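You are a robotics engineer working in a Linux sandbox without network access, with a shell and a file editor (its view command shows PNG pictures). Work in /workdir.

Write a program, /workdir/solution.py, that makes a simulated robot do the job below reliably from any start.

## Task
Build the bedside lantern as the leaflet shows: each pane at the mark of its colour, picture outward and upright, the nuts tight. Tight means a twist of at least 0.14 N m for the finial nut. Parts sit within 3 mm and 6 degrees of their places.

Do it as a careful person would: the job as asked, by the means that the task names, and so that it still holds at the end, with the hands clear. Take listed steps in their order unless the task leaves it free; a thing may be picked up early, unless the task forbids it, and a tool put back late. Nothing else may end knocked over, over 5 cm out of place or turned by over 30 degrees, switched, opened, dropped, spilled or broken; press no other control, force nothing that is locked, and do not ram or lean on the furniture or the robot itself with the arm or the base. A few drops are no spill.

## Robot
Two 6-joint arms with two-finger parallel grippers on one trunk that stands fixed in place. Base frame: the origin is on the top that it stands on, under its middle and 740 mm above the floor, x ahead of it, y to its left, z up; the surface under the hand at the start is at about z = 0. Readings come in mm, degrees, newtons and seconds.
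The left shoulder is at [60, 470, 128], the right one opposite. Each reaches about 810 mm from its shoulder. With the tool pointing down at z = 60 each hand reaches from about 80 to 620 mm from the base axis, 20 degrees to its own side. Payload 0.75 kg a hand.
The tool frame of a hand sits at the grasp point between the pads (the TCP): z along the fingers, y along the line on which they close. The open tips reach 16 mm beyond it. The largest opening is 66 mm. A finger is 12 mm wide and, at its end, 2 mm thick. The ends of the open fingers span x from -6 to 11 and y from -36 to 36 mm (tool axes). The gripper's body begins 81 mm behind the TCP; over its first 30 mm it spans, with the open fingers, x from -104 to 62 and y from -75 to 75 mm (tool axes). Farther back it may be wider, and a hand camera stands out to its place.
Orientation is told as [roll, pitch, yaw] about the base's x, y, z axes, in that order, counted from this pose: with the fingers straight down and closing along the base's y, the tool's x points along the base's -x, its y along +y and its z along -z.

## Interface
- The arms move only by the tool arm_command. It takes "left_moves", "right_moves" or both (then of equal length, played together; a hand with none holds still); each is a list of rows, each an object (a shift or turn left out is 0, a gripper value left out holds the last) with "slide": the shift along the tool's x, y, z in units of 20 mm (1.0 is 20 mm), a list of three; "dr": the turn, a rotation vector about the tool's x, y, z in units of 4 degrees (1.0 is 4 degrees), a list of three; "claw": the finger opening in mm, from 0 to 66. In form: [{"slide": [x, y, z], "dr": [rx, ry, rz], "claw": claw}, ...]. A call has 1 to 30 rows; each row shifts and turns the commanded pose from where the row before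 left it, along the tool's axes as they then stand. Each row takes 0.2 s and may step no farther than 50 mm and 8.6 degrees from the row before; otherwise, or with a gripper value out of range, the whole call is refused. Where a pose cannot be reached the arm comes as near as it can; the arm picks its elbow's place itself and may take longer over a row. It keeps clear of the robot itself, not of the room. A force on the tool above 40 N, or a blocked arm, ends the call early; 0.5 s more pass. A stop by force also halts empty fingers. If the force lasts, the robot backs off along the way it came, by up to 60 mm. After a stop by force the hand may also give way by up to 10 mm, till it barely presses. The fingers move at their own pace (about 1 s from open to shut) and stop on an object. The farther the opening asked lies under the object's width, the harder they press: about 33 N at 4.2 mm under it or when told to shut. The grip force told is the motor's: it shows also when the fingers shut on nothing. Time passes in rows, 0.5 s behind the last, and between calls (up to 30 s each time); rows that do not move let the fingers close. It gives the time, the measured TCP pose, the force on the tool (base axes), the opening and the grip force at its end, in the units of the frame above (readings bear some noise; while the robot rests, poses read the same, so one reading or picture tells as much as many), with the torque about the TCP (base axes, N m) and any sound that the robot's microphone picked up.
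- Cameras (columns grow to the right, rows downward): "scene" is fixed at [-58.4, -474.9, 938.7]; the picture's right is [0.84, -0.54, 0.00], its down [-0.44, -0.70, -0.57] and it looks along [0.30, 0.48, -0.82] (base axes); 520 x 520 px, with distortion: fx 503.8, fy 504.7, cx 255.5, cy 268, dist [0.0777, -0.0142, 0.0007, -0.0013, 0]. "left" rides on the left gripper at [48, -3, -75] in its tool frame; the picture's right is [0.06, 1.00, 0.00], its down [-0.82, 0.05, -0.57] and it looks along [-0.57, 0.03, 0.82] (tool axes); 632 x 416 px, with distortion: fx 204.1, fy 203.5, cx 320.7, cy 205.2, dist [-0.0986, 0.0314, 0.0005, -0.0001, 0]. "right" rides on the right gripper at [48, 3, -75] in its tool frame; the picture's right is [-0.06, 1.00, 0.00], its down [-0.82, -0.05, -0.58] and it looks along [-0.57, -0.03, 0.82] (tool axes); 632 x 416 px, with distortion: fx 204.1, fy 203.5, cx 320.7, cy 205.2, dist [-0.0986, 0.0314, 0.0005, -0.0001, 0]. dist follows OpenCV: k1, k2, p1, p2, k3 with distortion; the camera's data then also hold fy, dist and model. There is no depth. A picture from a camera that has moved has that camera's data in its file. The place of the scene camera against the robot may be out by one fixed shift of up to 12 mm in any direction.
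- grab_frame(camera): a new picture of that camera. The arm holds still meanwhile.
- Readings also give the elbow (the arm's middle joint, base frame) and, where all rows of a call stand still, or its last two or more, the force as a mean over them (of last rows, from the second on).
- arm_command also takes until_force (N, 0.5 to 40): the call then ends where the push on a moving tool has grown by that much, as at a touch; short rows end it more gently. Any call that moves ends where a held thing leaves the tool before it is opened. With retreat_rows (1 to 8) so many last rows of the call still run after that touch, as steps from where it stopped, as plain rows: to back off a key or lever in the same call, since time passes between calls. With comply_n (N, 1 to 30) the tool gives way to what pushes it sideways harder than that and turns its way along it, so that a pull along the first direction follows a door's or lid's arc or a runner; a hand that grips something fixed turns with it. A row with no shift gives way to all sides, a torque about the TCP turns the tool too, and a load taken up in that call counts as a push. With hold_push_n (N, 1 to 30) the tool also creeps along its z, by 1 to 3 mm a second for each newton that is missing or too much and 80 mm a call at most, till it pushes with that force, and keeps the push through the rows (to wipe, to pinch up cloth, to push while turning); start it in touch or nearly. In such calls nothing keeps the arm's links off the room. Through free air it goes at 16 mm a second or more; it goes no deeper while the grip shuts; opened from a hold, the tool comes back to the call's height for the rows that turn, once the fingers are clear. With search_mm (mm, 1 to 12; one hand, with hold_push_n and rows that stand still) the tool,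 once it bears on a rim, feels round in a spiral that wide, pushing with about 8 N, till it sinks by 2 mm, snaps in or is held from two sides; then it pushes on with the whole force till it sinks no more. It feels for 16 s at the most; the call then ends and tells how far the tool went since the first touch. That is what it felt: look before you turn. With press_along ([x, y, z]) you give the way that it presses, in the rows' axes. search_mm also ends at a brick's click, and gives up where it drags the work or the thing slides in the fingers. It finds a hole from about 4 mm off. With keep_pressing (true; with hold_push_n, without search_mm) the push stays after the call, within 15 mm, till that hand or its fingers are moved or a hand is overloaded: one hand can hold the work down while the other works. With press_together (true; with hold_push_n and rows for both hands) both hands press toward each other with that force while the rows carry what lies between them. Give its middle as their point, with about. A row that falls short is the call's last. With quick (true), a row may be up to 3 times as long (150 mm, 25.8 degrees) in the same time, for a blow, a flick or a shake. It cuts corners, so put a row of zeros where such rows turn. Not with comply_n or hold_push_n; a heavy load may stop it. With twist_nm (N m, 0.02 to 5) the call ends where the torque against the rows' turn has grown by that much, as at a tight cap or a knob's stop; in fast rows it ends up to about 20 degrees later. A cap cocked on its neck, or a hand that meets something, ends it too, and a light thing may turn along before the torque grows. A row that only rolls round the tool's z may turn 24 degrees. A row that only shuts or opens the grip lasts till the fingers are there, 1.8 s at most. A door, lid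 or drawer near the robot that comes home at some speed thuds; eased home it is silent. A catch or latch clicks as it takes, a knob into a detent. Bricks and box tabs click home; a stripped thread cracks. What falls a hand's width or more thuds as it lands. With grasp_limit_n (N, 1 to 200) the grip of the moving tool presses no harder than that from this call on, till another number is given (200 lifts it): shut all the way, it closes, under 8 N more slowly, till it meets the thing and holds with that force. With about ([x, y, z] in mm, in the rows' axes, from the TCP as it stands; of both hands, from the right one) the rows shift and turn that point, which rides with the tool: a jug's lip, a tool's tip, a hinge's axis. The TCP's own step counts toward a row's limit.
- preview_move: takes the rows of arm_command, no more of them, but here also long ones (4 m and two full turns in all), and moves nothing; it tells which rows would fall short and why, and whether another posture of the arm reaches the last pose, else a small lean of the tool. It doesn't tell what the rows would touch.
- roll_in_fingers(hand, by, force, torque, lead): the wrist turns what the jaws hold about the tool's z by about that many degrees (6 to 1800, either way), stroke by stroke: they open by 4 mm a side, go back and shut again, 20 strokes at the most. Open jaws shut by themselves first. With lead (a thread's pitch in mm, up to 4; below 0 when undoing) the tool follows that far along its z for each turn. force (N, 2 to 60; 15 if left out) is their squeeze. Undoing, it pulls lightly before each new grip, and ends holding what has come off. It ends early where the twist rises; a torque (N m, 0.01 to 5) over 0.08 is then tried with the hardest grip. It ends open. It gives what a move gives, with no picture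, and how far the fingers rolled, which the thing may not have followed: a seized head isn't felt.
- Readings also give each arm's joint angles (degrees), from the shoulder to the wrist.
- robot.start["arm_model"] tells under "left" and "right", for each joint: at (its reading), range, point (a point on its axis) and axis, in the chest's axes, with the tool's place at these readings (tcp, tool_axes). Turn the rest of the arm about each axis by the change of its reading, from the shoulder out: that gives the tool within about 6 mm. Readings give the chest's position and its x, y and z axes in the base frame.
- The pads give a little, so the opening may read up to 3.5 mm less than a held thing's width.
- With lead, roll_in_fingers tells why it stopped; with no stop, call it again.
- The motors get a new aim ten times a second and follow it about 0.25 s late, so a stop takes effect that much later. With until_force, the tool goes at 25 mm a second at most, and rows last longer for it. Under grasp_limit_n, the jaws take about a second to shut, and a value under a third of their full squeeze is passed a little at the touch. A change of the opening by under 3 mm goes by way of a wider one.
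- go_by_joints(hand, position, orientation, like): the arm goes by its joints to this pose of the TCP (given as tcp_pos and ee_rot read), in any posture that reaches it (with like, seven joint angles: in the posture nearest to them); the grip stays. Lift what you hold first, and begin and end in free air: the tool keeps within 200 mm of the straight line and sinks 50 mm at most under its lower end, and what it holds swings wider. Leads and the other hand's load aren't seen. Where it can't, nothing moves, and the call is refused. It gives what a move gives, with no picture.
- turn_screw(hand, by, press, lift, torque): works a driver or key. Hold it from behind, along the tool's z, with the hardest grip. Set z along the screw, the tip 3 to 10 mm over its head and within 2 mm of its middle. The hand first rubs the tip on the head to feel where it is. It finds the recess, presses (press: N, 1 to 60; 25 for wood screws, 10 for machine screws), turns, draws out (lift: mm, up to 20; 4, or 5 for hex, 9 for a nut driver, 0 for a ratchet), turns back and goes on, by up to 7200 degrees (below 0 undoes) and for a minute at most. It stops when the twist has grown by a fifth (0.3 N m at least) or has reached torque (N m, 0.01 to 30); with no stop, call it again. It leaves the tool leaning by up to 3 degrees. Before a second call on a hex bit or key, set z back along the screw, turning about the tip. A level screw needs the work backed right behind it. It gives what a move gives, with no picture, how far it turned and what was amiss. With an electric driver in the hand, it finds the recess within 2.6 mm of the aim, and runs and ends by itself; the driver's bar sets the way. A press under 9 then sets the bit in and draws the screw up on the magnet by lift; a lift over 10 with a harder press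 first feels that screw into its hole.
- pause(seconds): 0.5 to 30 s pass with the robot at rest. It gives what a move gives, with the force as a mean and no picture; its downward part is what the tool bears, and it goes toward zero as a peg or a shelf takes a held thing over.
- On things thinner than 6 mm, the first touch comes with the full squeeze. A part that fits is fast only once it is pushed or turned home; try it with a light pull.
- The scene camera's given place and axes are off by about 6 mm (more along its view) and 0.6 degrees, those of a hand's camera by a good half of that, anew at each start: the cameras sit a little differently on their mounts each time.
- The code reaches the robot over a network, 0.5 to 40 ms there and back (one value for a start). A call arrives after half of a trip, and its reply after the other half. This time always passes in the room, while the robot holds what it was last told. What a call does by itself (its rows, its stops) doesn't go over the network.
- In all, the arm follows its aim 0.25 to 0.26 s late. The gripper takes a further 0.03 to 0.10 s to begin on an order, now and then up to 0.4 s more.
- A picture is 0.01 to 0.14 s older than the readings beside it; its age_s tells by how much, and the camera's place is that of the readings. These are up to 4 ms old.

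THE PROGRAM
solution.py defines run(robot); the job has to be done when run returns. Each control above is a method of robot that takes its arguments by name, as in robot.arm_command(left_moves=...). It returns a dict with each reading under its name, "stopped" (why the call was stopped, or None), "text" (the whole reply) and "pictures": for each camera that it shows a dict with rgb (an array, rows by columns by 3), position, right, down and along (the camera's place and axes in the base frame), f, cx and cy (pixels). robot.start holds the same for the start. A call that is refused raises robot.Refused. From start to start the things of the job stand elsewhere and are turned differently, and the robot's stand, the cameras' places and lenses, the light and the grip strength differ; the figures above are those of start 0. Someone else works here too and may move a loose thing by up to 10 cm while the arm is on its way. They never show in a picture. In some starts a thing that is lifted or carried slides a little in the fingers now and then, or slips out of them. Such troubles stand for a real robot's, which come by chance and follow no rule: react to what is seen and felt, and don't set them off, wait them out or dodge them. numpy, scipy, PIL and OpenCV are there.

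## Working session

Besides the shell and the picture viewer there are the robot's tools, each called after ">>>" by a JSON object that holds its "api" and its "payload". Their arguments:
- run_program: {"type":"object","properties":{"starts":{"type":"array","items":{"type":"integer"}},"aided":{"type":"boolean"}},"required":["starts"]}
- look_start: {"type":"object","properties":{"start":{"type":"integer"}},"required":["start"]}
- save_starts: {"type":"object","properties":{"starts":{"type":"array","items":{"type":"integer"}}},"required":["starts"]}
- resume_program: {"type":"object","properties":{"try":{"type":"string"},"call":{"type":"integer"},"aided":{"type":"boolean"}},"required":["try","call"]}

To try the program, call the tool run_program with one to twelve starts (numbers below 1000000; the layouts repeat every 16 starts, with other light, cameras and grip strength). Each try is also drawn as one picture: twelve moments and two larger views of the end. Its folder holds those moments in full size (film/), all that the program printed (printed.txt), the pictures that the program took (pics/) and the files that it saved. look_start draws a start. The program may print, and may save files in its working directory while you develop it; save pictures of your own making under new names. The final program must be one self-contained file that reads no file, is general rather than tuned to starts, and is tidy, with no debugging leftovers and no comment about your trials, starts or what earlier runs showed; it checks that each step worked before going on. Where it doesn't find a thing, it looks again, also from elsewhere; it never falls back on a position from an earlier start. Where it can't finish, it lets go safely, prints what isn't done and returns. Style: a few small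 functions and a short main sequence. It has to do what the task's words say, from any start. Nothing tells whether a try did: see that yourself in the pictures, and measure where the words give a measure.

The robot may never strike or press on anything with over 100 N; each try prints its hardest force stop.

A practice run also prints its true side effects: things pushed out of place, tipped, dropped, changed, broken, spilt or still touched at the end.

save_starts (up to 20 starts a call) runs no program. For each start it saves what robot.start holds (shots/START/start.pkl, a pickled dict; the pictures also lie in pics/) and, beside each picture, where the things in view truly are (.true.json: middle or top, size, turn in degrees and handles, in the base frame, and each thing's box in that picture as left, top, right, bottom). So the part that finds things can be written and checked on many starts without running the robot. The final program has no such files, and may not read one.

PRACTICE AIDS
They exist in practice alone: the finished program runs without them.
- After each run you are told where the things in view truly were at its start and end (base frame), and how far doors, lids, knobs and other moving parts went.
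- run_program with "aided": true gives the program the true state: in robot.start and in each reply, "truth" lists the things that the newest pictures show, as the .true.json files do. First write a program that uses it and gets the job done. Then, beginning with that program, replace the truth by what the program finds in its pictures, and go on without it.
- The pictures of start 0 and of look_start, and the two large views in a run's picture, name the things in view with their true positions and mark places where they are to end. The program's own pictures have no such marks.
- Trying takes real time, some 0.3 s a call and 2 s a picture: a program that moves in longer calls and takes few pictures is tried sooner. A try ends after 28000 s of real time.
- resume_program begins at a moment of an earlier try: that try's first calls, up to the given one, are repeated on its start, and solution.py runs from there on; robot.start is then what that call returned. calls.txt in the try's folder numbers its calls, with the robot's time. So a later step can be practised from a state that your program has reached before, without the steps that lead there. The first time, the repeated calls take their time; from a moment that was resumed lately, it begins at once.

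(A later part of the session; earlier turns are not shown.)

```bash
cd /workdir; ls; wc -l src/*.py; cat build.sh; cat src/d_arm.py
```

```text
__pycache__
build.sh
dev.py
devtools.py
kin.py
main.py
old
pics
runs
shots
solution.py
src
start0
tools
vis0.py
vis1.py
  118 src/a_geometry.py
  124 src/b_shapes.py
  246 src/c_vision.py
  242 src/d_arm.py
  309 src/e_look.py
  129 src/f_plan.py
  241 src/g_handle.py
  201 src/h_steps.py
 1610 total
#!/bin/sh
cd /workdir; cat src/*.py > main.py; python3 -c "import main"
# ---------------------------------------------------------------- the arms

REACH_OF_JOINTS = np.array([9, 9, 7, 4, 4, 2])


class Arm:
    """One arm: its calibrated tool and camera, and its motion."""

    def __init__(self, robot, scene, name):
        self.robot, self.scene, self.name = robot, scene, name
        self.side = 1 if name == "left" else -1
        self.root = pose((60, 470 * self.side, 128))
        self.other, self.mount, self.tension = None, None, np.zeros(6)
        scene.fixtures.append((ARM_FOOT, self.root))
        self.stand = Node(scene, None, self.root, (4, 2, 1.5, 0.25, 0.25, 0.25))
        self.joints = Joints(scene, self.stand, slack=(0.8, 0.5, 0.5, 2.5, 1.5, 2.5))
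        self.tool = Node(scene, self.joints, slack=(0.5, 0.5, 0.7, 0.15, 0.15, 0.15))
        picture = robot.start["pictures"][name]
        self.note(robot.start)
        self.command, self.claw, self.in_step = self.reading, 66, False
        self.camera = Node(scene, self.tool, inv(self.reading) @ camera_pose(picture), (2.5, 2.5, 5, 0.3, 0.3, 0.3))

    def note(self, reply):
        self.reply, self.stopped = reply, bool(reply.get("stopped")) or "out of reach" in reply.get("text", "")
        turn = Rotation.from_euler("xyz", reply[self.name + "_ee_rot"], degrees=True).as_rotvec(degrees=True)
        self.follow(pose(reply[self.name + "_tcp_pos"], turn) @ pose(turn=180 * Y))
        self.gap, self.squeeze = reply[self.name + "_finger_gap"], reply[self.name + "_grip_force"]
        self.force, self.twist = np.array(reply[self.name + "_contact_force"]), reply[self.name + "_moment"][2]

    def follow(self, reading):
        angles = joint_angles(self.root, reading)
        if self.joints.angles.any():
            travel = min(norm((angles - self.joints.angles) * (2, 2, 2, 1, 1, 1)) / 150, 1)
            self.tool.loosen(np.array([0.25, 0.25, 0.25, 0.06, 0.06, 0.06]) * math.sqrt(travel))
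        self.reading, self.joints.angles = reading, angles

    def solve(self, tool):
        """The joint readings at which the tool truly has this pose."""
        return joint_angles(self.stand.local, tool @ inv(self.tool.local), 13) - self.joints.offsets

    def tool_at(self, angles):
        return joint_frames(self.stand.local, angles + self.joints.offsets)[-1] @ self.tool.local

    def range_to(self, frame):
        return norm((frame - self.root)[:2, 3])

    def reaches(self, tool):
        angles = self.solve(tool)
        return bool(np.all((LOWEST <= angles) & (angles <= HIGHEST)))

    def play(self, path, claw=None):
        """Commands a list of joint angles, one for each row. Tells if the arm has followed."""
        self.claw = self.claw if claw is None else claw
        for batch in itertools.batched(path, 30):
            rows = []
            for angles in batch:
                goal = joint_frames(self.root, angles)[-1]
                step, self.command = unpose(inv(self.command) @ goal), goal
                rows.append({"slide": list(step[:3] / 20), "dr": list(step[3:] / 4), "claw": self.claw})
            try:
                self.note(self.robot.arm_command(**{self.name + "_moves": rows}))
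            except self.robot.Refused:
                self.stopped = True
            if self.stopped:
                self.command, self.in_step = self.reading, False
                return False
        return True

    def get_in_step(self):
        """After a stop the robot's own aim is known only roughly; an absolute move sets it anew."""
        turn = Rotation.from_matrix((self.command @ pose(turn=180 * Y))[:3, :3]).as_euler("xyz", degrees=True)
        with contextlib.suppress(self.robot.Refused):
            self.note(self.robot.go_by_joints(hand=self.name, position=list(self.command[:3, 3]), orientation=list(turn),
                                              like=self.reply[self.name + "_joint angles"]))
            self.in_step = True

    @property
    def held(self):
        return [thing for thing in self.scene.things if thing.parent is self.tool]

    @property
    def aim(self):
        return joint_angles(self.root, self.command)

    @property
    def lead(self):
        return self.aim - self.joints.angles - self.allowance(self.joints.angles)

    def allowance(self, angles):
        """How far the command has to lie ahead of the joints, against their friction and the arm's weight."""
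        upper, fore = np.sin(np.cumsum(angles[1:3]) * RAD)
        load = upper + 0.75 * fore
        return self.tension * (0.1, 0.05 + 0.5 * abs(load), 0.48, 0.1, 0.15, 0.08) - (0, 0.95 * load, 0.5 * fore, 0, 0, 0)

    def rows(self, waypoints, pace, lead=0):
        """Commands, row by row, for a way through the waypoints at about this many mm a row, with a soft start and stop."""
        fine = [self.aim]
        for start, goal in itertools.pairwise([self.joints.angles, *waypoints]):
            count = 1 + int(abs(goal - start).max() / 2)
            for angles in np.linspace(start, goal, count + 1)[1:]:
                self.tension = np.clip(self.tension + (goal - start) / count / 0.12, -1, 1)
                fine.append(angles + self.allowance(angles) + lead)
        frames = [joint_frames(self.root, angles)[-1] for angles in fine]
        steps = np.array([unpose(inv(a) @ b) for a, b in zip(frames, frames[1:])])
        cost = np.r_[0, np.cumsum(np.maximum(norm(steps[:, :3], axis=1) / pace, norm(steps[:, 3:], axis=1) / 8) + 1e-6)]
        speed = np.ones(1) if cost[-1] <= 0.5 else np.r_[0.5, np.ones(max(math.ceil(cost[-1] - 1), 0)), 0.5]
        marks = np.cumsum(speed) / speed.sum() * cost[-1]
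        return list(np.array([np.interp(marks, cost, column) for column in np.array(fine).T]).T)

    def body(self, angles, claw):
        frames = joint_frames(self.stand.local, angles + self.joints.offsets)
        tool = frames[-1] @ self.tool.local
        return [(jaws(round(claw)), tool), (HOUSING, tool), (ARM_TUBE, frames[3])]

    def clearance(self, angles, claw, alone=False):
        """The distance between the arm, with what it holds, and all else."""
        body = self.body(angles, claw) + [(thing.shape, self.tool_at(angles) @ thing.local) for thing in self.held]
        other = [] if alone else self.other.body(self.other.joints.angles, self.other.gap)
        return min(self.scene.clearance(body, self.held), gap_among(body, other) - 25)

    def raised(self, tool, height):
        """This pose higher up, drawn in toward the shoulder as far as the reach demands."""
        inward = unit((self.root[:3, 3] - tool[:3, 3]) * (1, 1, 0))
        poses = (shifted(tool, height * Z + step * inward) for step in range(0, 200, 10))
        return next(filter(self.reaches, poses), tool)

    def route(self, tool, claw):
        """Joint waypoints of a clear way to this pose, or None."""
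        start, goal = self.joints.angles, self.solve(tool)
        if self.clearance(goal, claw) < 3:
            return None
        at_ends = min(self.clearance(start, claw), self.clearance(goal, claw)) - 1.5

        @functools.cache
        def clear(a, b, needed):
            steps = list(np.linspace(a, b, 2 + int(norm(np.subtract(b, a) * REACH_OF_JOINTS) / 20)))
            return all(self.clearance(angles, claw) > needed for angles in steps[3::4] + steps)

        lifts = sorted(itertools.product((0, 40, 90, 160, 240), repeat=2), key=sum)
        detours = [[], [self.home], *([pointing((x, y * self.side, 300), -60 * self.side, 30)] for x in (280, 400) for y in (150, 0))]
        for margin, detour, (up, down) in itertools.product((14, 6), detours, lifts):
            way = [start, *map(self.solve, (self.raised(self.tool.world, up), *detour, self.raised(tool, down))), goal]
            if all(clear(tuple(a), tuple(b), min(margin, at_ends)) for a, b in itertools.pairwise(way)):
                return way[1:]
        return None

    def try_travel(self, tool, claw=None):
        """By a clear way to a true tool pose. Tells if there was a way."""
        if not self.in_step:
            self.get_in_step()
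        way = self.route(tool, max(self.gap, claw or 0))
        if way is None:
            return False
        path = self.rows(way, 35)
        if not self.play(path + path[-1:], claw):
            raise Mishap(f"the {self.name} arm was stopped on its way")
        return True

    def travel(self, tool, claw=None):
        """Goes to a pose, and to that end sends the arms home if they are in each other's way."""
        for mover in (self.other, self, self.other, self):
            if self.try_travel(tool, claw):
                return
            if mover.away:
                mover.try_travel(mover.home)
        raise Mishap(f"the {self.name} arm finds no clear way")

    @property
    def home(self):
        return pointing((135, 345 * self.side, 280), -60 * self.side)

    @property
    def away(self):
        return norm(self.tool.world - self.home) > 40

    def park(self):
        if self.away:
            self.travel(self.home)

    def slide(self, tool):
        """On a straight line to a true tool pose, keeping up whatever lead the command has over the joints."""
        lead, start = self.lead, self.tool.world
        count = 1 + int(norm(tool[:3, 3] - start[:3, 3]) / 10)
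        return self.play(self.rows([self.solve(between(start, tool, (k + 1) / count)) for k in range(count)], 12, lead))

    def relax(self):
        """Takes the command back to the joints, so that the hand presses on nothing."""
        self.tension = np.zeros(6)
        self.play(self.rows([self.joints.angles], 12))

    def press(self):
        """Bears straight down from the shoulder and the elbow alone, too lightly for the held thing to slip."""
        for _ in range(3):
            if abs(missing := 0.42 * min(self.squeeze, 33) - self.force[2]) > 2.5:
                self.play([self.aim + np.clip(missing, -15, 15) * np.array([0, 0.08, 0.04, 0, 0, 0])])

    def shift(self, way):
        return self.slide(shifted(self.tool.world, way))

    def before_dip(self, frame, drop):
        """The pose from which a dip by so much leads to this frame."""
        shoulder = self.stand.local @ pose(turn=(self.joints.angles + self.joints.offsets)[0] * Z)
        return shoulder @ pose(turn=-drop / self.range_to(frame) / RAD * Y) @ inv(shoulder) @ frame

    def dip(self, drop):
        """Lowers the hand from the shoulder alone, so that no other joint slips and the hand keeps its line."""
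        goal = self.joints.angles + (0, drop / self.range_to(self.tool.world) / RAD, 0, 0, 0, 0)
        return self.play(self.rows([goal], 12, self.lead))

    def steer(self, local, target, tolerance=0.5):
        """Swings a frame that rides on the tool over a target from the wrist alone, whose light joints stick the least."""
        for _ in range(6):
            tool = self.tool.world
            frame, wrist = tool @ local, moved(tool, -HAND * Z)
            error = np.r_[(target - frame)[:2, 3], 0, 0.8 * unpose(target @ inv(frame))[5]]
            effect = np.c_[np.cross(np.eye(3), frame[:3, 3] - wrist) * RAD * (1, 1, 0.3), 0.8 * Z].T
            turn = np.linalg.lstsq(effect, error)[0]
            if norm(effect @ turn) < tolerance:
                return
            self.slide(pose(wrist, turn) @ pose(-wrist) @ tool)

    def wiggle(self):
        """Small circles of the wrist, which free a part that has caught in its guides."""
        angles = np.arange(12) * math.pi / 3
        self.play([*self.aim + np.c_[np.zeros((12, 3)), np.sin(angles), np.cos(angles), 1.5 * np.sin(angles / 2)], self.aim])

    def roll(self, angle):
        """Turns the last joint alone."""
        start = self.aim
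        return self.play(np.linspace(start, np.r_[start[:5], angle], 2 + int(abs(angle - start[5]) / 22.5))[1:])

    def grip(self, claw):
        self.play([self.aim] * 3, claw)

    def photo(self):
        picture = self.robot.grab_frame(camera=self.name)["pictures"][self.name]
        if self.mount is None:
            self.mount = inv(self.reading) @ camera_pose(picture)
        self.follow(camera_pose(picture) @ inv(self.mount))
        return Photo(picture, self)
```

```bash
cd /workdir; cat src/g_handle.py
```

```text
# ---------------------------------------------------------------- picking and placing

def holds(arm, thing):
    return abs(arm.gap + 1.2 - thing.grasp.width) < min(thing.grasp.width / 2, 4)


def check_hold(arm, thing, guided=False):
    """Measures from both hands how the thing sits in the fingers, where it may have slid or, unless guided, swung."""
    if not holds(arm, thing):
        raise Mishap(f"the {thing.name} is not between the fingers")
    photos, pad = [arm.photo(), arm.other.photo()], arm.tool.world @ pose(PAD)
    down, swing = unit(-pad[2, :3] * (1, 0, 1)), 6 * (thing.shape.radius > 40 and not guided)
    freedom = adjoint(inv(thing.world) @ pad) @ np.transpose([[*4 * down, 0, 0, 0], [0, 0, 0, *swing * Y]])

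    def fit(slide, angle, cov):
        shares, frame = joint_fit(photos, thing, pad @ pose(slide * down, angle * Y) @ inv(pad) @ thing.world, cov)
        return sum(share - 0.35 for share in shares) - 0.002 * (slide + abs(angle)), frame

    found, frame = max((fit(slide, angle, spread(SNUG) + freedom @ freedom.T)
                        for slide in (0, 12, 24) if slide < thing.shape.radius / 2 for angle in {0, *leans(2.5 * swing)}), key=first)
    if found > fit(0, 0, spread(SNUG))[0] + 0.15:
        thing.put(arm.tool, inv(arm.tool.world) @ frame, SNUG)
    thing.loosen(np.divide(SNUG, 2))
    look(photos[0], [thing])
    if thing.shape is PANE:  # its own hand sees it only edge on
        thing.loosen((0, swing / 6, 1, swing / 6, 0, 0))
    look(photos[1], [thing])


def take_hold(arm, thing, grasp, place):
    """Closes the fingers on the thing where it rests."""
    def hand(height):
        return shifted(thing.world @ grasp.tool, height * Z)

    thing.grasp = grasp
    thing.put(place.parent, place.local, (1, 1, 1, 0.7, 0.7, 1), place.depth)
    top = height_over_pads(thing.shape, thing.world, hand(0))
    arm.travel(hand(top + HOVER), grasp.opening)
    for height in (top + 20, top + 10, 8):
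        if height != top + 10:
            photo = arm.photo()
            look(photo)
            if look(photo, [thing]).get(thing, 1) < 0.3:
                raise Mishap(f"the {thing.name} is not where it was")
        arm.slide(hand(height))
    for _ in range(4):
        arm.steer(pose(PAD), hand(0) @ pose(PAD), 1)
        if (height := arm.tool.world[2, 3] - hand(0)[2, 3]) < 1.2:
            break
        arm.shift(-height * Z)
        if arm.force[2] > 11 or arm.stopped:  # a fingertip has touched down
            arm.relax()
            break
    if arm.tool.world[2, 3] > hand(7)[2, 3]:
        raise Mishap(f"the hand does not get down to the {thing.name}")
    arm.grip(0)
    place.local = thing.local
    centred = unpose(inv(arm.tool.world) @ hand(0)) * (1, 0, 1, 0, 1, 0)
    thing.put(arm.tool, nudged(np.eye(4), centred) @ inv(grasp.tool), (0.8, 0.8, 0.8, 1, 1, 1))


def move_along(arm, thing, place, height):
    """Moves the held thing along its guides to a height over its place. Gives how far over that it stays."""
    drop = place.offset(thing)[2] - height
    if place.depth and drop > 0 and height > max(place.depth - 7, -2):
        arm.dip(drop)
    else:
        arm.shift(-drop * place.parent.world[:3, 2])
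    return place.offset(thing)[2] - height


def draw_out(arm, thing, place, height=HOVER):
    """Lifts the held thing straight out of its guides."""
    arm.relax()
    while (rest := place.depth + height - place.offset(thing)[2]) > 6:
        if move_along(arm, thing, place, place.offset(thing)[2] + min(rest, 30)) < -22 or arm.stopped:
            raise Mishap(f"the {thing.name} does not come free")


def watch(arm, thing, target, poses):
    """Brings the idle arm's camera to where it sees the held thing from the side, clear of the other arm's poses."""
    busy = [part for tool in poses for part in arm.other.body(arm.other.solve(tool), 66)]
    across, best = heading(poses[0][:3, 1]), 30 if thing.shape is PANE else 70
    azimuths = (-45, -60, -30, -90, -120) if arm.side > 0 else (135, 120, 45, 60, 30, 90)
    azimuths = sorted(azimuths, key=lambda azimuth: abs(abs((azimuth - across + 90) % 180 - 90) - best) + 4 * azimuths.index(azimuth))
    for azimuth, distance, dip in itertools.product(azimuths, (220, 280, 340), (20, 35)):
        view = gaze(arm, target, azimuth, dip, distance)
        if (arm.reaches(view) and gap_among(arm.body(arm.solve(view), 66), busy) > 45
                and arm.clearance(arm.solve(view), 66) > 20 and arm.route(view, 66)):
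            return arm.travel(view, 66)


def observe(arm, thing, place):
    """Looks from both hands at what stands around the thing's place."""
    parent = place.parent
    around = [part for part in arm.scene.things if part.parent is parent and norm(part.local[:2, 3] - place.local[:2, 3]) < 140]
    photos = [arm.photo(), arm.other.photo()]
    if parent.shape is BASE:
        parent.loosen((1, 1, 0.1, 0.1, 0.1, 0.5))
        if not any([track(photo, parent) for photo in photos]):
            raise Mishap("the base is not where it was")
    look(photos[0], around)
    look(photos[1], [*around, thing])


def lower(arm, thing, place, goal, free_force):
    """Lowers the held thing step by step to a height over its place. Tells if it got there without resistance."""
    lag, wiggled = 0, False
    while (height := place.offset(thing)[2]) > goal + 1:
        lag += move_along(arm, thing, place, max(goal - 1, height - np.clip(height / 2, 3, 22)))
        if lag > 16 or (lag > 3 and arm.force[2] > free_force + 5) or arm.stopped:
            if wiggled or height < 2.5 or not place.depth:
                return False
            arm.wiggle()
            lag, wiggled = lag - height + place.offset(thing)[2], True
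    return True


def insert(arm, thing, place, aside):
    """One try to lower the held thing into its guides, aiming a little aside. Tells if it is home."""
    depth, free_force = place.depth, 5
    observe(arm, thing, place)
    check_hold(arm, thing)
    for height in (22, 14, 8):
        if place.offset(thing)[2] > depth + height:
            arm.slide(arm.before_dip(place.above(depth, aside), height) @ inv(thing.local))
            free_force = max(free_force, arm.force[2])
    observe(arm, thing, place)
    for height in (3, -1.5):
        arm.steer(thing.local, arm.before_dip(place.above(depth, aside), place.offset(thing)[2] - depth), 0.4)
        move_along(arm, thing, place, depth + height)
    for goal in [depth - step for step in (5, 16) if depth - step > 8] + [-10]:
        free = lower(arm, thing, place, goal, free_force)
        observe(arm, thing, place)
        check_hold(arm, thing, guided=place.offset(thing)[2] < depth / 2)
        if not free or tilt(inv(place.above(0)) @ thing.world) > 3:
            break
    offset = abs(place.offset(thing))
    return offset[2] < 2.8 and norm(offset[:2]) < (6 if depth > 100 else 4) if depth else offset[2] < 8


def feel_frame(arm, nut, seat):
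    """Touches the top frame beside a rod with the held nut. Gives the joint angles at the touch."""
    beside = Place(seat.parent, shifted(seat.local, seat.local[:3, 3] * (-0.38, -0.05, -1) + FRAME_TOP * Z))
    observe(arm, nut, beside)
    arm.slide(beside.above(18) @ inv(nut.local))
    lower(arm, nut, beside, -10, 5)
    arm.press()
    angles = arm.joints.angles
    draw_out(arm, nut, beside)
    return angles


def on_thread(arm, seat, touch):
    """Tells if the rod has entered the held nut, by how much higher the hand stands than at the touch of the frame."""
    arm.press()
    rise = (arm.tool.world - arm.tool_at(touch))[:3, 3] @ seat.parent.world[:3, 2]
    return abs(FRAME_TOP + rise - seat.local[2, 3]) < NUT_SINK / 2 + 0.2


def set_down(arm, thing, place):
    """Brings the held thing to rest at a place, and sees that it is home."""
    def hand(height):
        return place.above(height) @ inv(thing.local)

    depth, counter = place.depth, np.zeros(3)
    if place.parent.shape is BASE and place.local[2, 3] + depth + HOVER < ROD_TOP:
        arm.travel(arm.raised(hand(depth + HOVER), 110))
        observe(arm, thing, place)
    arm.travel(arm.raised(hand(depth), HOVER))
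    if depth:
        poses = [hand(height) @ pose(turn=roll * Z) for height in (0, depth / 2, depth + HOVER)
                 for roll in range(0, 360, 45 if thing.shape is NUT else 360)]
        watch(arm.other, thing, place.above(depth + 15)[:3, 3], poses)
    for attempt in range(10):
        if attempt:
            counter = counter / 2 - place.offset(thing).clip(-0.6, 0.6) * (1, 1, 0)
            draw_out(arm, thing, place, 28)
        aside = counter + moved(pose(turn=137 * attempt * Z), 0.3 * max(attempt - 2, 0) * X)
        touch = feel_frame(arm, thing, place) if depth and thing.shape is NUT else None
        if insert(arm, thing, place, aside) and (touch is None or on_thread(arm, place, touch)):
            return
    raise Mishap(f"the {thing.name} does not go in")


def release(arm, thing, place):
    """Lets go and draws the hand away."""
    arm.relax()
    arm.grip(thing.grasp.opening)
    if thing.parent is arm.tool:
        thing.put(place.parent, place.local, (0.5, 0.5, 1, 0.4, 0.4, 1.5), place.depth)
    start = arm.tool.world
    for height in (10, max(height_over_pads(thing.shape, thing.world, start), 0) + 30):
        arm.slide(shifted(start, height * Z))


def back_off(arm, thing, start, end):
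    """After a mishap: sets the thing down wherever that works, if it is still held, and frees the hand."""
    places = [start]
    if thing.parent is arm.tool and holds(arm, thing):
        spots = sorted((easiest_hold(thing, arm, thing.grasp, spot) for spot in free_spots(thing)), key=first)
        for place in [start, *[spot for effort, spot in spots[:3] if effort < np.inf], end, start]:
            with contextlib.suppress(Mishap):
                places.append(place)
                draw_out(arm, thing, min([end, *places], key=lambda place: norm(place.offset(thing))))
                set_down(arm, thing, place)
                break
    release(arm, thing, places[-1])


def bring(arms, base, thing, seat, stops=(), finish=None):
    """Mounts the thing on its seat, with new grips at stops as needed, and tries again after a mishap."""
    failed = []
    for _ in range(8):
        loose = thing.parent is thing.scene.table
        if loose:
            locate(arms, thing)
        reached = seat.has(thing)
        arm, grasp, start, end, last = plan(arms, thing, seat, [*stops, *(free_spots(thing) if loose else ())], failed)
        try:
            arm.other.park()
            take_hold(arm, thing, grasp, start)
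            if not reached:
                draw_out(arm, thing, start)
                check_hold(arm, thing)
                set_down(arm, thing, end)
            if last and finish:
                finish(arm, thing, end)
            release(arm, thing, end)
            if last:
                return
        except Mishap as mishap:
            print(f"Trying again: {mishap}.")
            failed.append((arm, grasp))
            back_off(arm, thing, start, end)
            locate(arms, base)
            if thing.parent is not thing.scene.table:
                locate(arms, thing)
    raise Failure(f"the {thing.name} could not be mounted")
```

```bash
cd /workdir; cat src/h_steps.py
```

```text
# ---------------------------------------------------------------- the steps of the leaflet

SIDES = [pose(turn=90 * k * Z) for k in range(4)]
TIGHT, WRIST_FRICTION, NUT_GRIP = 0.185, 0.03, pose((0.9, 0, 10))
SLAB = Shape([box((-80, -80, 5), (80, 80, BASE_TOP))], spacing=10)


def work_site(arms, base):
    """The nearest place to which the base can slide so that it stands firm and an arm can turn each nut."""
    scene = base.scene

    def drawback(shift):
        rods = moved(shifted(base.world, shift), np.vstack(fourfold([(PITCH, PITCH, 0)])))
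        reach = max(min(norm((rod - arm.root[:3, 3])[:2]) for arm in arms) for rod in rods)
        overhang = (abs(moved(inv(scene.board), rods)[:, :2]) - BOARD_SIZE / 2).max()
        aside = norm(rods.mean(0)[:2] - (225, 8))
        return 3 * max(reach - 512, 0) + 2.5 * max(overhang + 13, 0) + 0.4 * aside + 0.05 * norm(shift) + 8 * shift.any()

    def room(shift):
        others = [thing for thing in scene.things if base not in (thing, thing.parent) and thing.parent is not arms[0].tool
                  and thing.parent is not arms[1].tool]
        return min(gap_between(SLAB, shifted(base.world, shift), thing.shape, thing.world) for thing in others)

    shifts = [np.array([x, y, 0]) for x in range(-160, 161, 8) for y in range(-96, 97, 8)]
    return next(base.world[:3, 3] + shift for shift in sorted(shifts, key=drawback) if not shift.any()
                or all(room(share * shift) > min(18, room(0 * shift) - 1 + 15 * share) for share in np.linspace(1, 0.1, 7)))


def slide_base(arm, candle, seat):
    """Slides the base toward the work site by the seated candle, as far as it goes easily."""
    base, ways = seat.parent, []
    site = work_site((arm, arm.other), base)
    while (way := (site - base.world[:3, 3]) * (1, 1, 0)) @ way > 6 ** 2 and norm(seat.offset(candle)[:2]) < 4:
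        ways.append(norm(way))
        if len(ways) > 4 and ways[-5] - ways[-1] < 8:
            break
        arm.other.park()
        before, height = candle.world[:3, 3], seat.offset(candle)[2]
        level = height + (-1 if height > 1.5 else np.clip((arm.force[2] - 4) / 4, 0, 2))
        arm.slide(shifted(seat.above(0), unit(way) * min(norm(way), 12) + level * Z) @ inv(candle.local))
        base.local = shifted(base.local, (candle.world[:3, 3] - before) * (1, 1, 0))
        base.loosen((3, 3, 1, 1, 1, 2))
        look(arm.photo(), [base, candle])
    if ways and norm(seat.offset(candle)) > 2.5:
        draw_out(arm, candle, seat)
        set_down(arm, candle, seat)


def hover_around(arm, nut):
    """Keeps the open hand plumb around a nut on its rod, with the fingertips a little clear of the frame."""
    base = nut.parent
    for _ in range(4):
        tool = inv(base.world) @ arm.tool.world
        pads, lean = (tool @ NUT_GRIP)[:3, 3], np.cross(tool[:3, 2], -Z) / RAD
        error = np.r_[nut.local[:2, 3], FRAME_TOP + 12] - pads
        if abs(error).max() < 2 and norm(lean) < 1:
            return
        arm.slide(base.world @ pose(pads + 0.8 * error, lean) @ pose(-pads) @ tool)


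def new_stroke(arm, nut, seat, thread):
    """Lets go of a nut that has this much thread left, winds the wrist back and takes the nut again."""
    base = seat.parent
    arm.relax()
    arm.grip(36)
    nut.put(base, shifted(seat.local, (FRAME_TOP + max(thread, 0) - seat.local[2, 3]) * Z), np.divide(SNUG, 2))
    if moved(inv(base.world), arm.tool.world[:3, 3])[2] < FRAME_TOP + 19:
        arm.shift(4 * Z)
    arm.roll(-160)
    base.loosen((2, 2, 0.1, 0.1, 0.1, 1.5))
    if not any(track(hand.photo(), base) for hand in (arm, arm.other)):
        raise Mishap("the base is not where it was")
    hover_around(arm, nut)
    pads = arm.tool.world @ NUT_GRIP
    arm.steer(NUT_GRIP, shifted(pads, nut.world[:3, 3] - pads[:3, 3]), 0.8)
    arm.grip(0)
    if not holds(arm, nut):
        raise Mishap("the nut is not between the fingers")


def turn_nut(arm, nut, base, thread):
    """One stroke of the last joint, quick while much thread is left. Gives the thread left, and if the nut is tight."""
    twists, narrowest = [0, 0, 0], arm.gap
    while arm.aim[5] < 159:
        step = min(320 if thread > 2.2 else 5 if max(twists[-6:]) > 0.08 else 15, 160 - arm.aim[5])
        turned = arm.roll(arm.aim[5] + step)
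        thread -= turned * step / 360 * THREAD
        tips_clear = moved(inv(base.world), arm.tool.world[:3, 3])[2] > FRAME_TOP + 17.5
        if not (turned and tips_clear and holds(arm, nut)):
            break
        twists.append(arm.twist - WRIST_FRICTION)
        narrowest = min(narrowest, arm.gap)
        past_peak = arm.gap > narrowest + 0.5  # the nut's corners force the fingers apart
        if np.mean(twists[-3:]) > TIGHT - 0.04 * past_peak:
            return thread, thread < 1.5
    return thread, False


def tighten(arm, nut, seat):
    """Turns the nut down in strokes, bearing on it so that it does not draw the lantern's corner up."""
    thread = min(seat.offset(nut)[2] + seat.local[2, 3] - FRAME_TOP, 5.2)
    arm.relax()
    for _ in range(14):
        arm.press()
        thread, tight = turn_nut(arm, nut, seat.parent, thread)
        if tight:
            return nut.put(seat.parent, shifted(seat.local, (FRAME_TOP - seat.local[2, 3]) * Z), SNUG)
        new_stroke(arm, nut, seat, thread)
    raise Mishap("a nut turns without getting tight")


def farthest_first(arm, seats):
    return sorted(seats, key=lambda seat: -arm.range_to(seat.above(0)))


def mount_candle(arms, base, candle):
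    bring(arms, base, candle, Place(base, pose(SOCKET * Z), BASE_TOP - SOCKET, plumb=True), finish=slide_base)


def mount_posts(arms, base, posts):
    rods = farthest_first(arms[0], [Place(base, side @ pose((PITCH, PITCH, SOCKET)), ROD_TOP - SOCKET) for side in SIDES])
    for index, post in enumerate(posts):
        bring(arms, base, post, rods[index], rods[index + 1:])


def mount_panes(arms, base, panes):
    panes = {Place(base, side @ pose((PITCH, 0, BASE_TOP)), FRAME_SEAT - BASE_TOP): pane for side, pane in zip(SIDES, panes)}
    slots = farthest_first(arms[0], panes)
    for index, slot in enumerate(slots):
        bring(arms, base, panes[slot], slot, [stop.turned(angle) for stop in slots[index + 1:] for angle in (0, 180)])


def mount_frame(arms, base, frame):
    bring(arms, base, frame, Place(base, pose(FRAME_SEAT * Z), ROD_TOP - FRAME_SEAT))


def mount_nuts(arms, base, nuts):
    rods = [Place(base, side @ pose((PITCH, PITCH, ROD_TOP - NUT_SINK)), NUT_SINK, plumb=True) for side in SIDES]
    ledges = [Place(base, side @ pose((PITCH + 3, 0, FRAME_TOP + 1))) for side in SIDES]
    while rods:  # the rod that is hardest to reach first
        rod = max(rods, key=lambda rod: min(arm.range_to(rod.above(0)) for arm in arms))
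        arm = min(arms, key=lambda arm: arm.range_to(rod.above(0)))
        nut = min((nut for nut in nuts if nut.parent is not base), key=lambda nut: arm.range_to(nut.world))
        bring(arms, base, nut, rod, ledges, tighten)
        rods.remove(rod)


def mount_roof(arms, base, roof):
    seat = Place(base, pose((FRAME_TOP - 6) * Z), 6)
    for _ in range(4):
        bring(arms, base, roof, seat)
        locate(arms, roof)
        if seat.has(roof):
            return
        print("Trying again: the roof is not seated.")
    raise Failure("the roof does not sit in the top frame")


def take_stock(arms):
    """Finds the base and, in the leaflet's order, the parts for each step."""
    scene = arms[0].scene
    base, photos = Node(scene, scene.table, pose((0, 0, -500)), shape=BASE, name="base"), []
    for _ in range(2):
        photos += survey(arms)
        if find_base(photos, base):
            break
    else:
        raise Failure("the base is not to be found")
    posts, panes, frame = find_jig(photos, scene)
    roof, candle = find_loose(photos, scene, ROOF, "roof"), find_loose(photos, scene, CANDLE, "candle")
    nuts = [find_loose(photos, scene, NUT, "nut") for _ in SIDES]
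    return base, (candle, posts, panes, frame, nuts, roof)


STEPS = {"candle": mount_candle, "posts": mount_posts, "panes": mount_panes, "top frame": mount_frame,
         "nuts": mount_nuts, "roof": mount_roof}


def wake(robot):
    """Both arms, raised clear of whatever may stand on the table."""
    scene = Scene()
    arms = [Arm(robot, scene, name) for name in ("left", "right")]
    for arm, other in (arms, arms[::-1]):
        arm.other = other
        arm.slide(arm.raised(arm.tool.world, max(0, 260 - arm.tool.world[2, 3])))
    return arms


def run(robot):
    arms, to_do = wake(robot), list(STEPS)
    try:
        base, parts = take_stock(arms)
        for (name, step), part in zip(STEPS.items(), parts):
            step(arms, base, part)
            to_do.remove(name)
        print("The lantern is built.")
    except (Failure, robot.Refused) as failure:
        print(f"Stopped: {failure}. Not done: {', '.join(to_do)}.")
    for arm in arms:
        with contextlib.suppress(Mishap, robot.Refused):
            arm.park()
```

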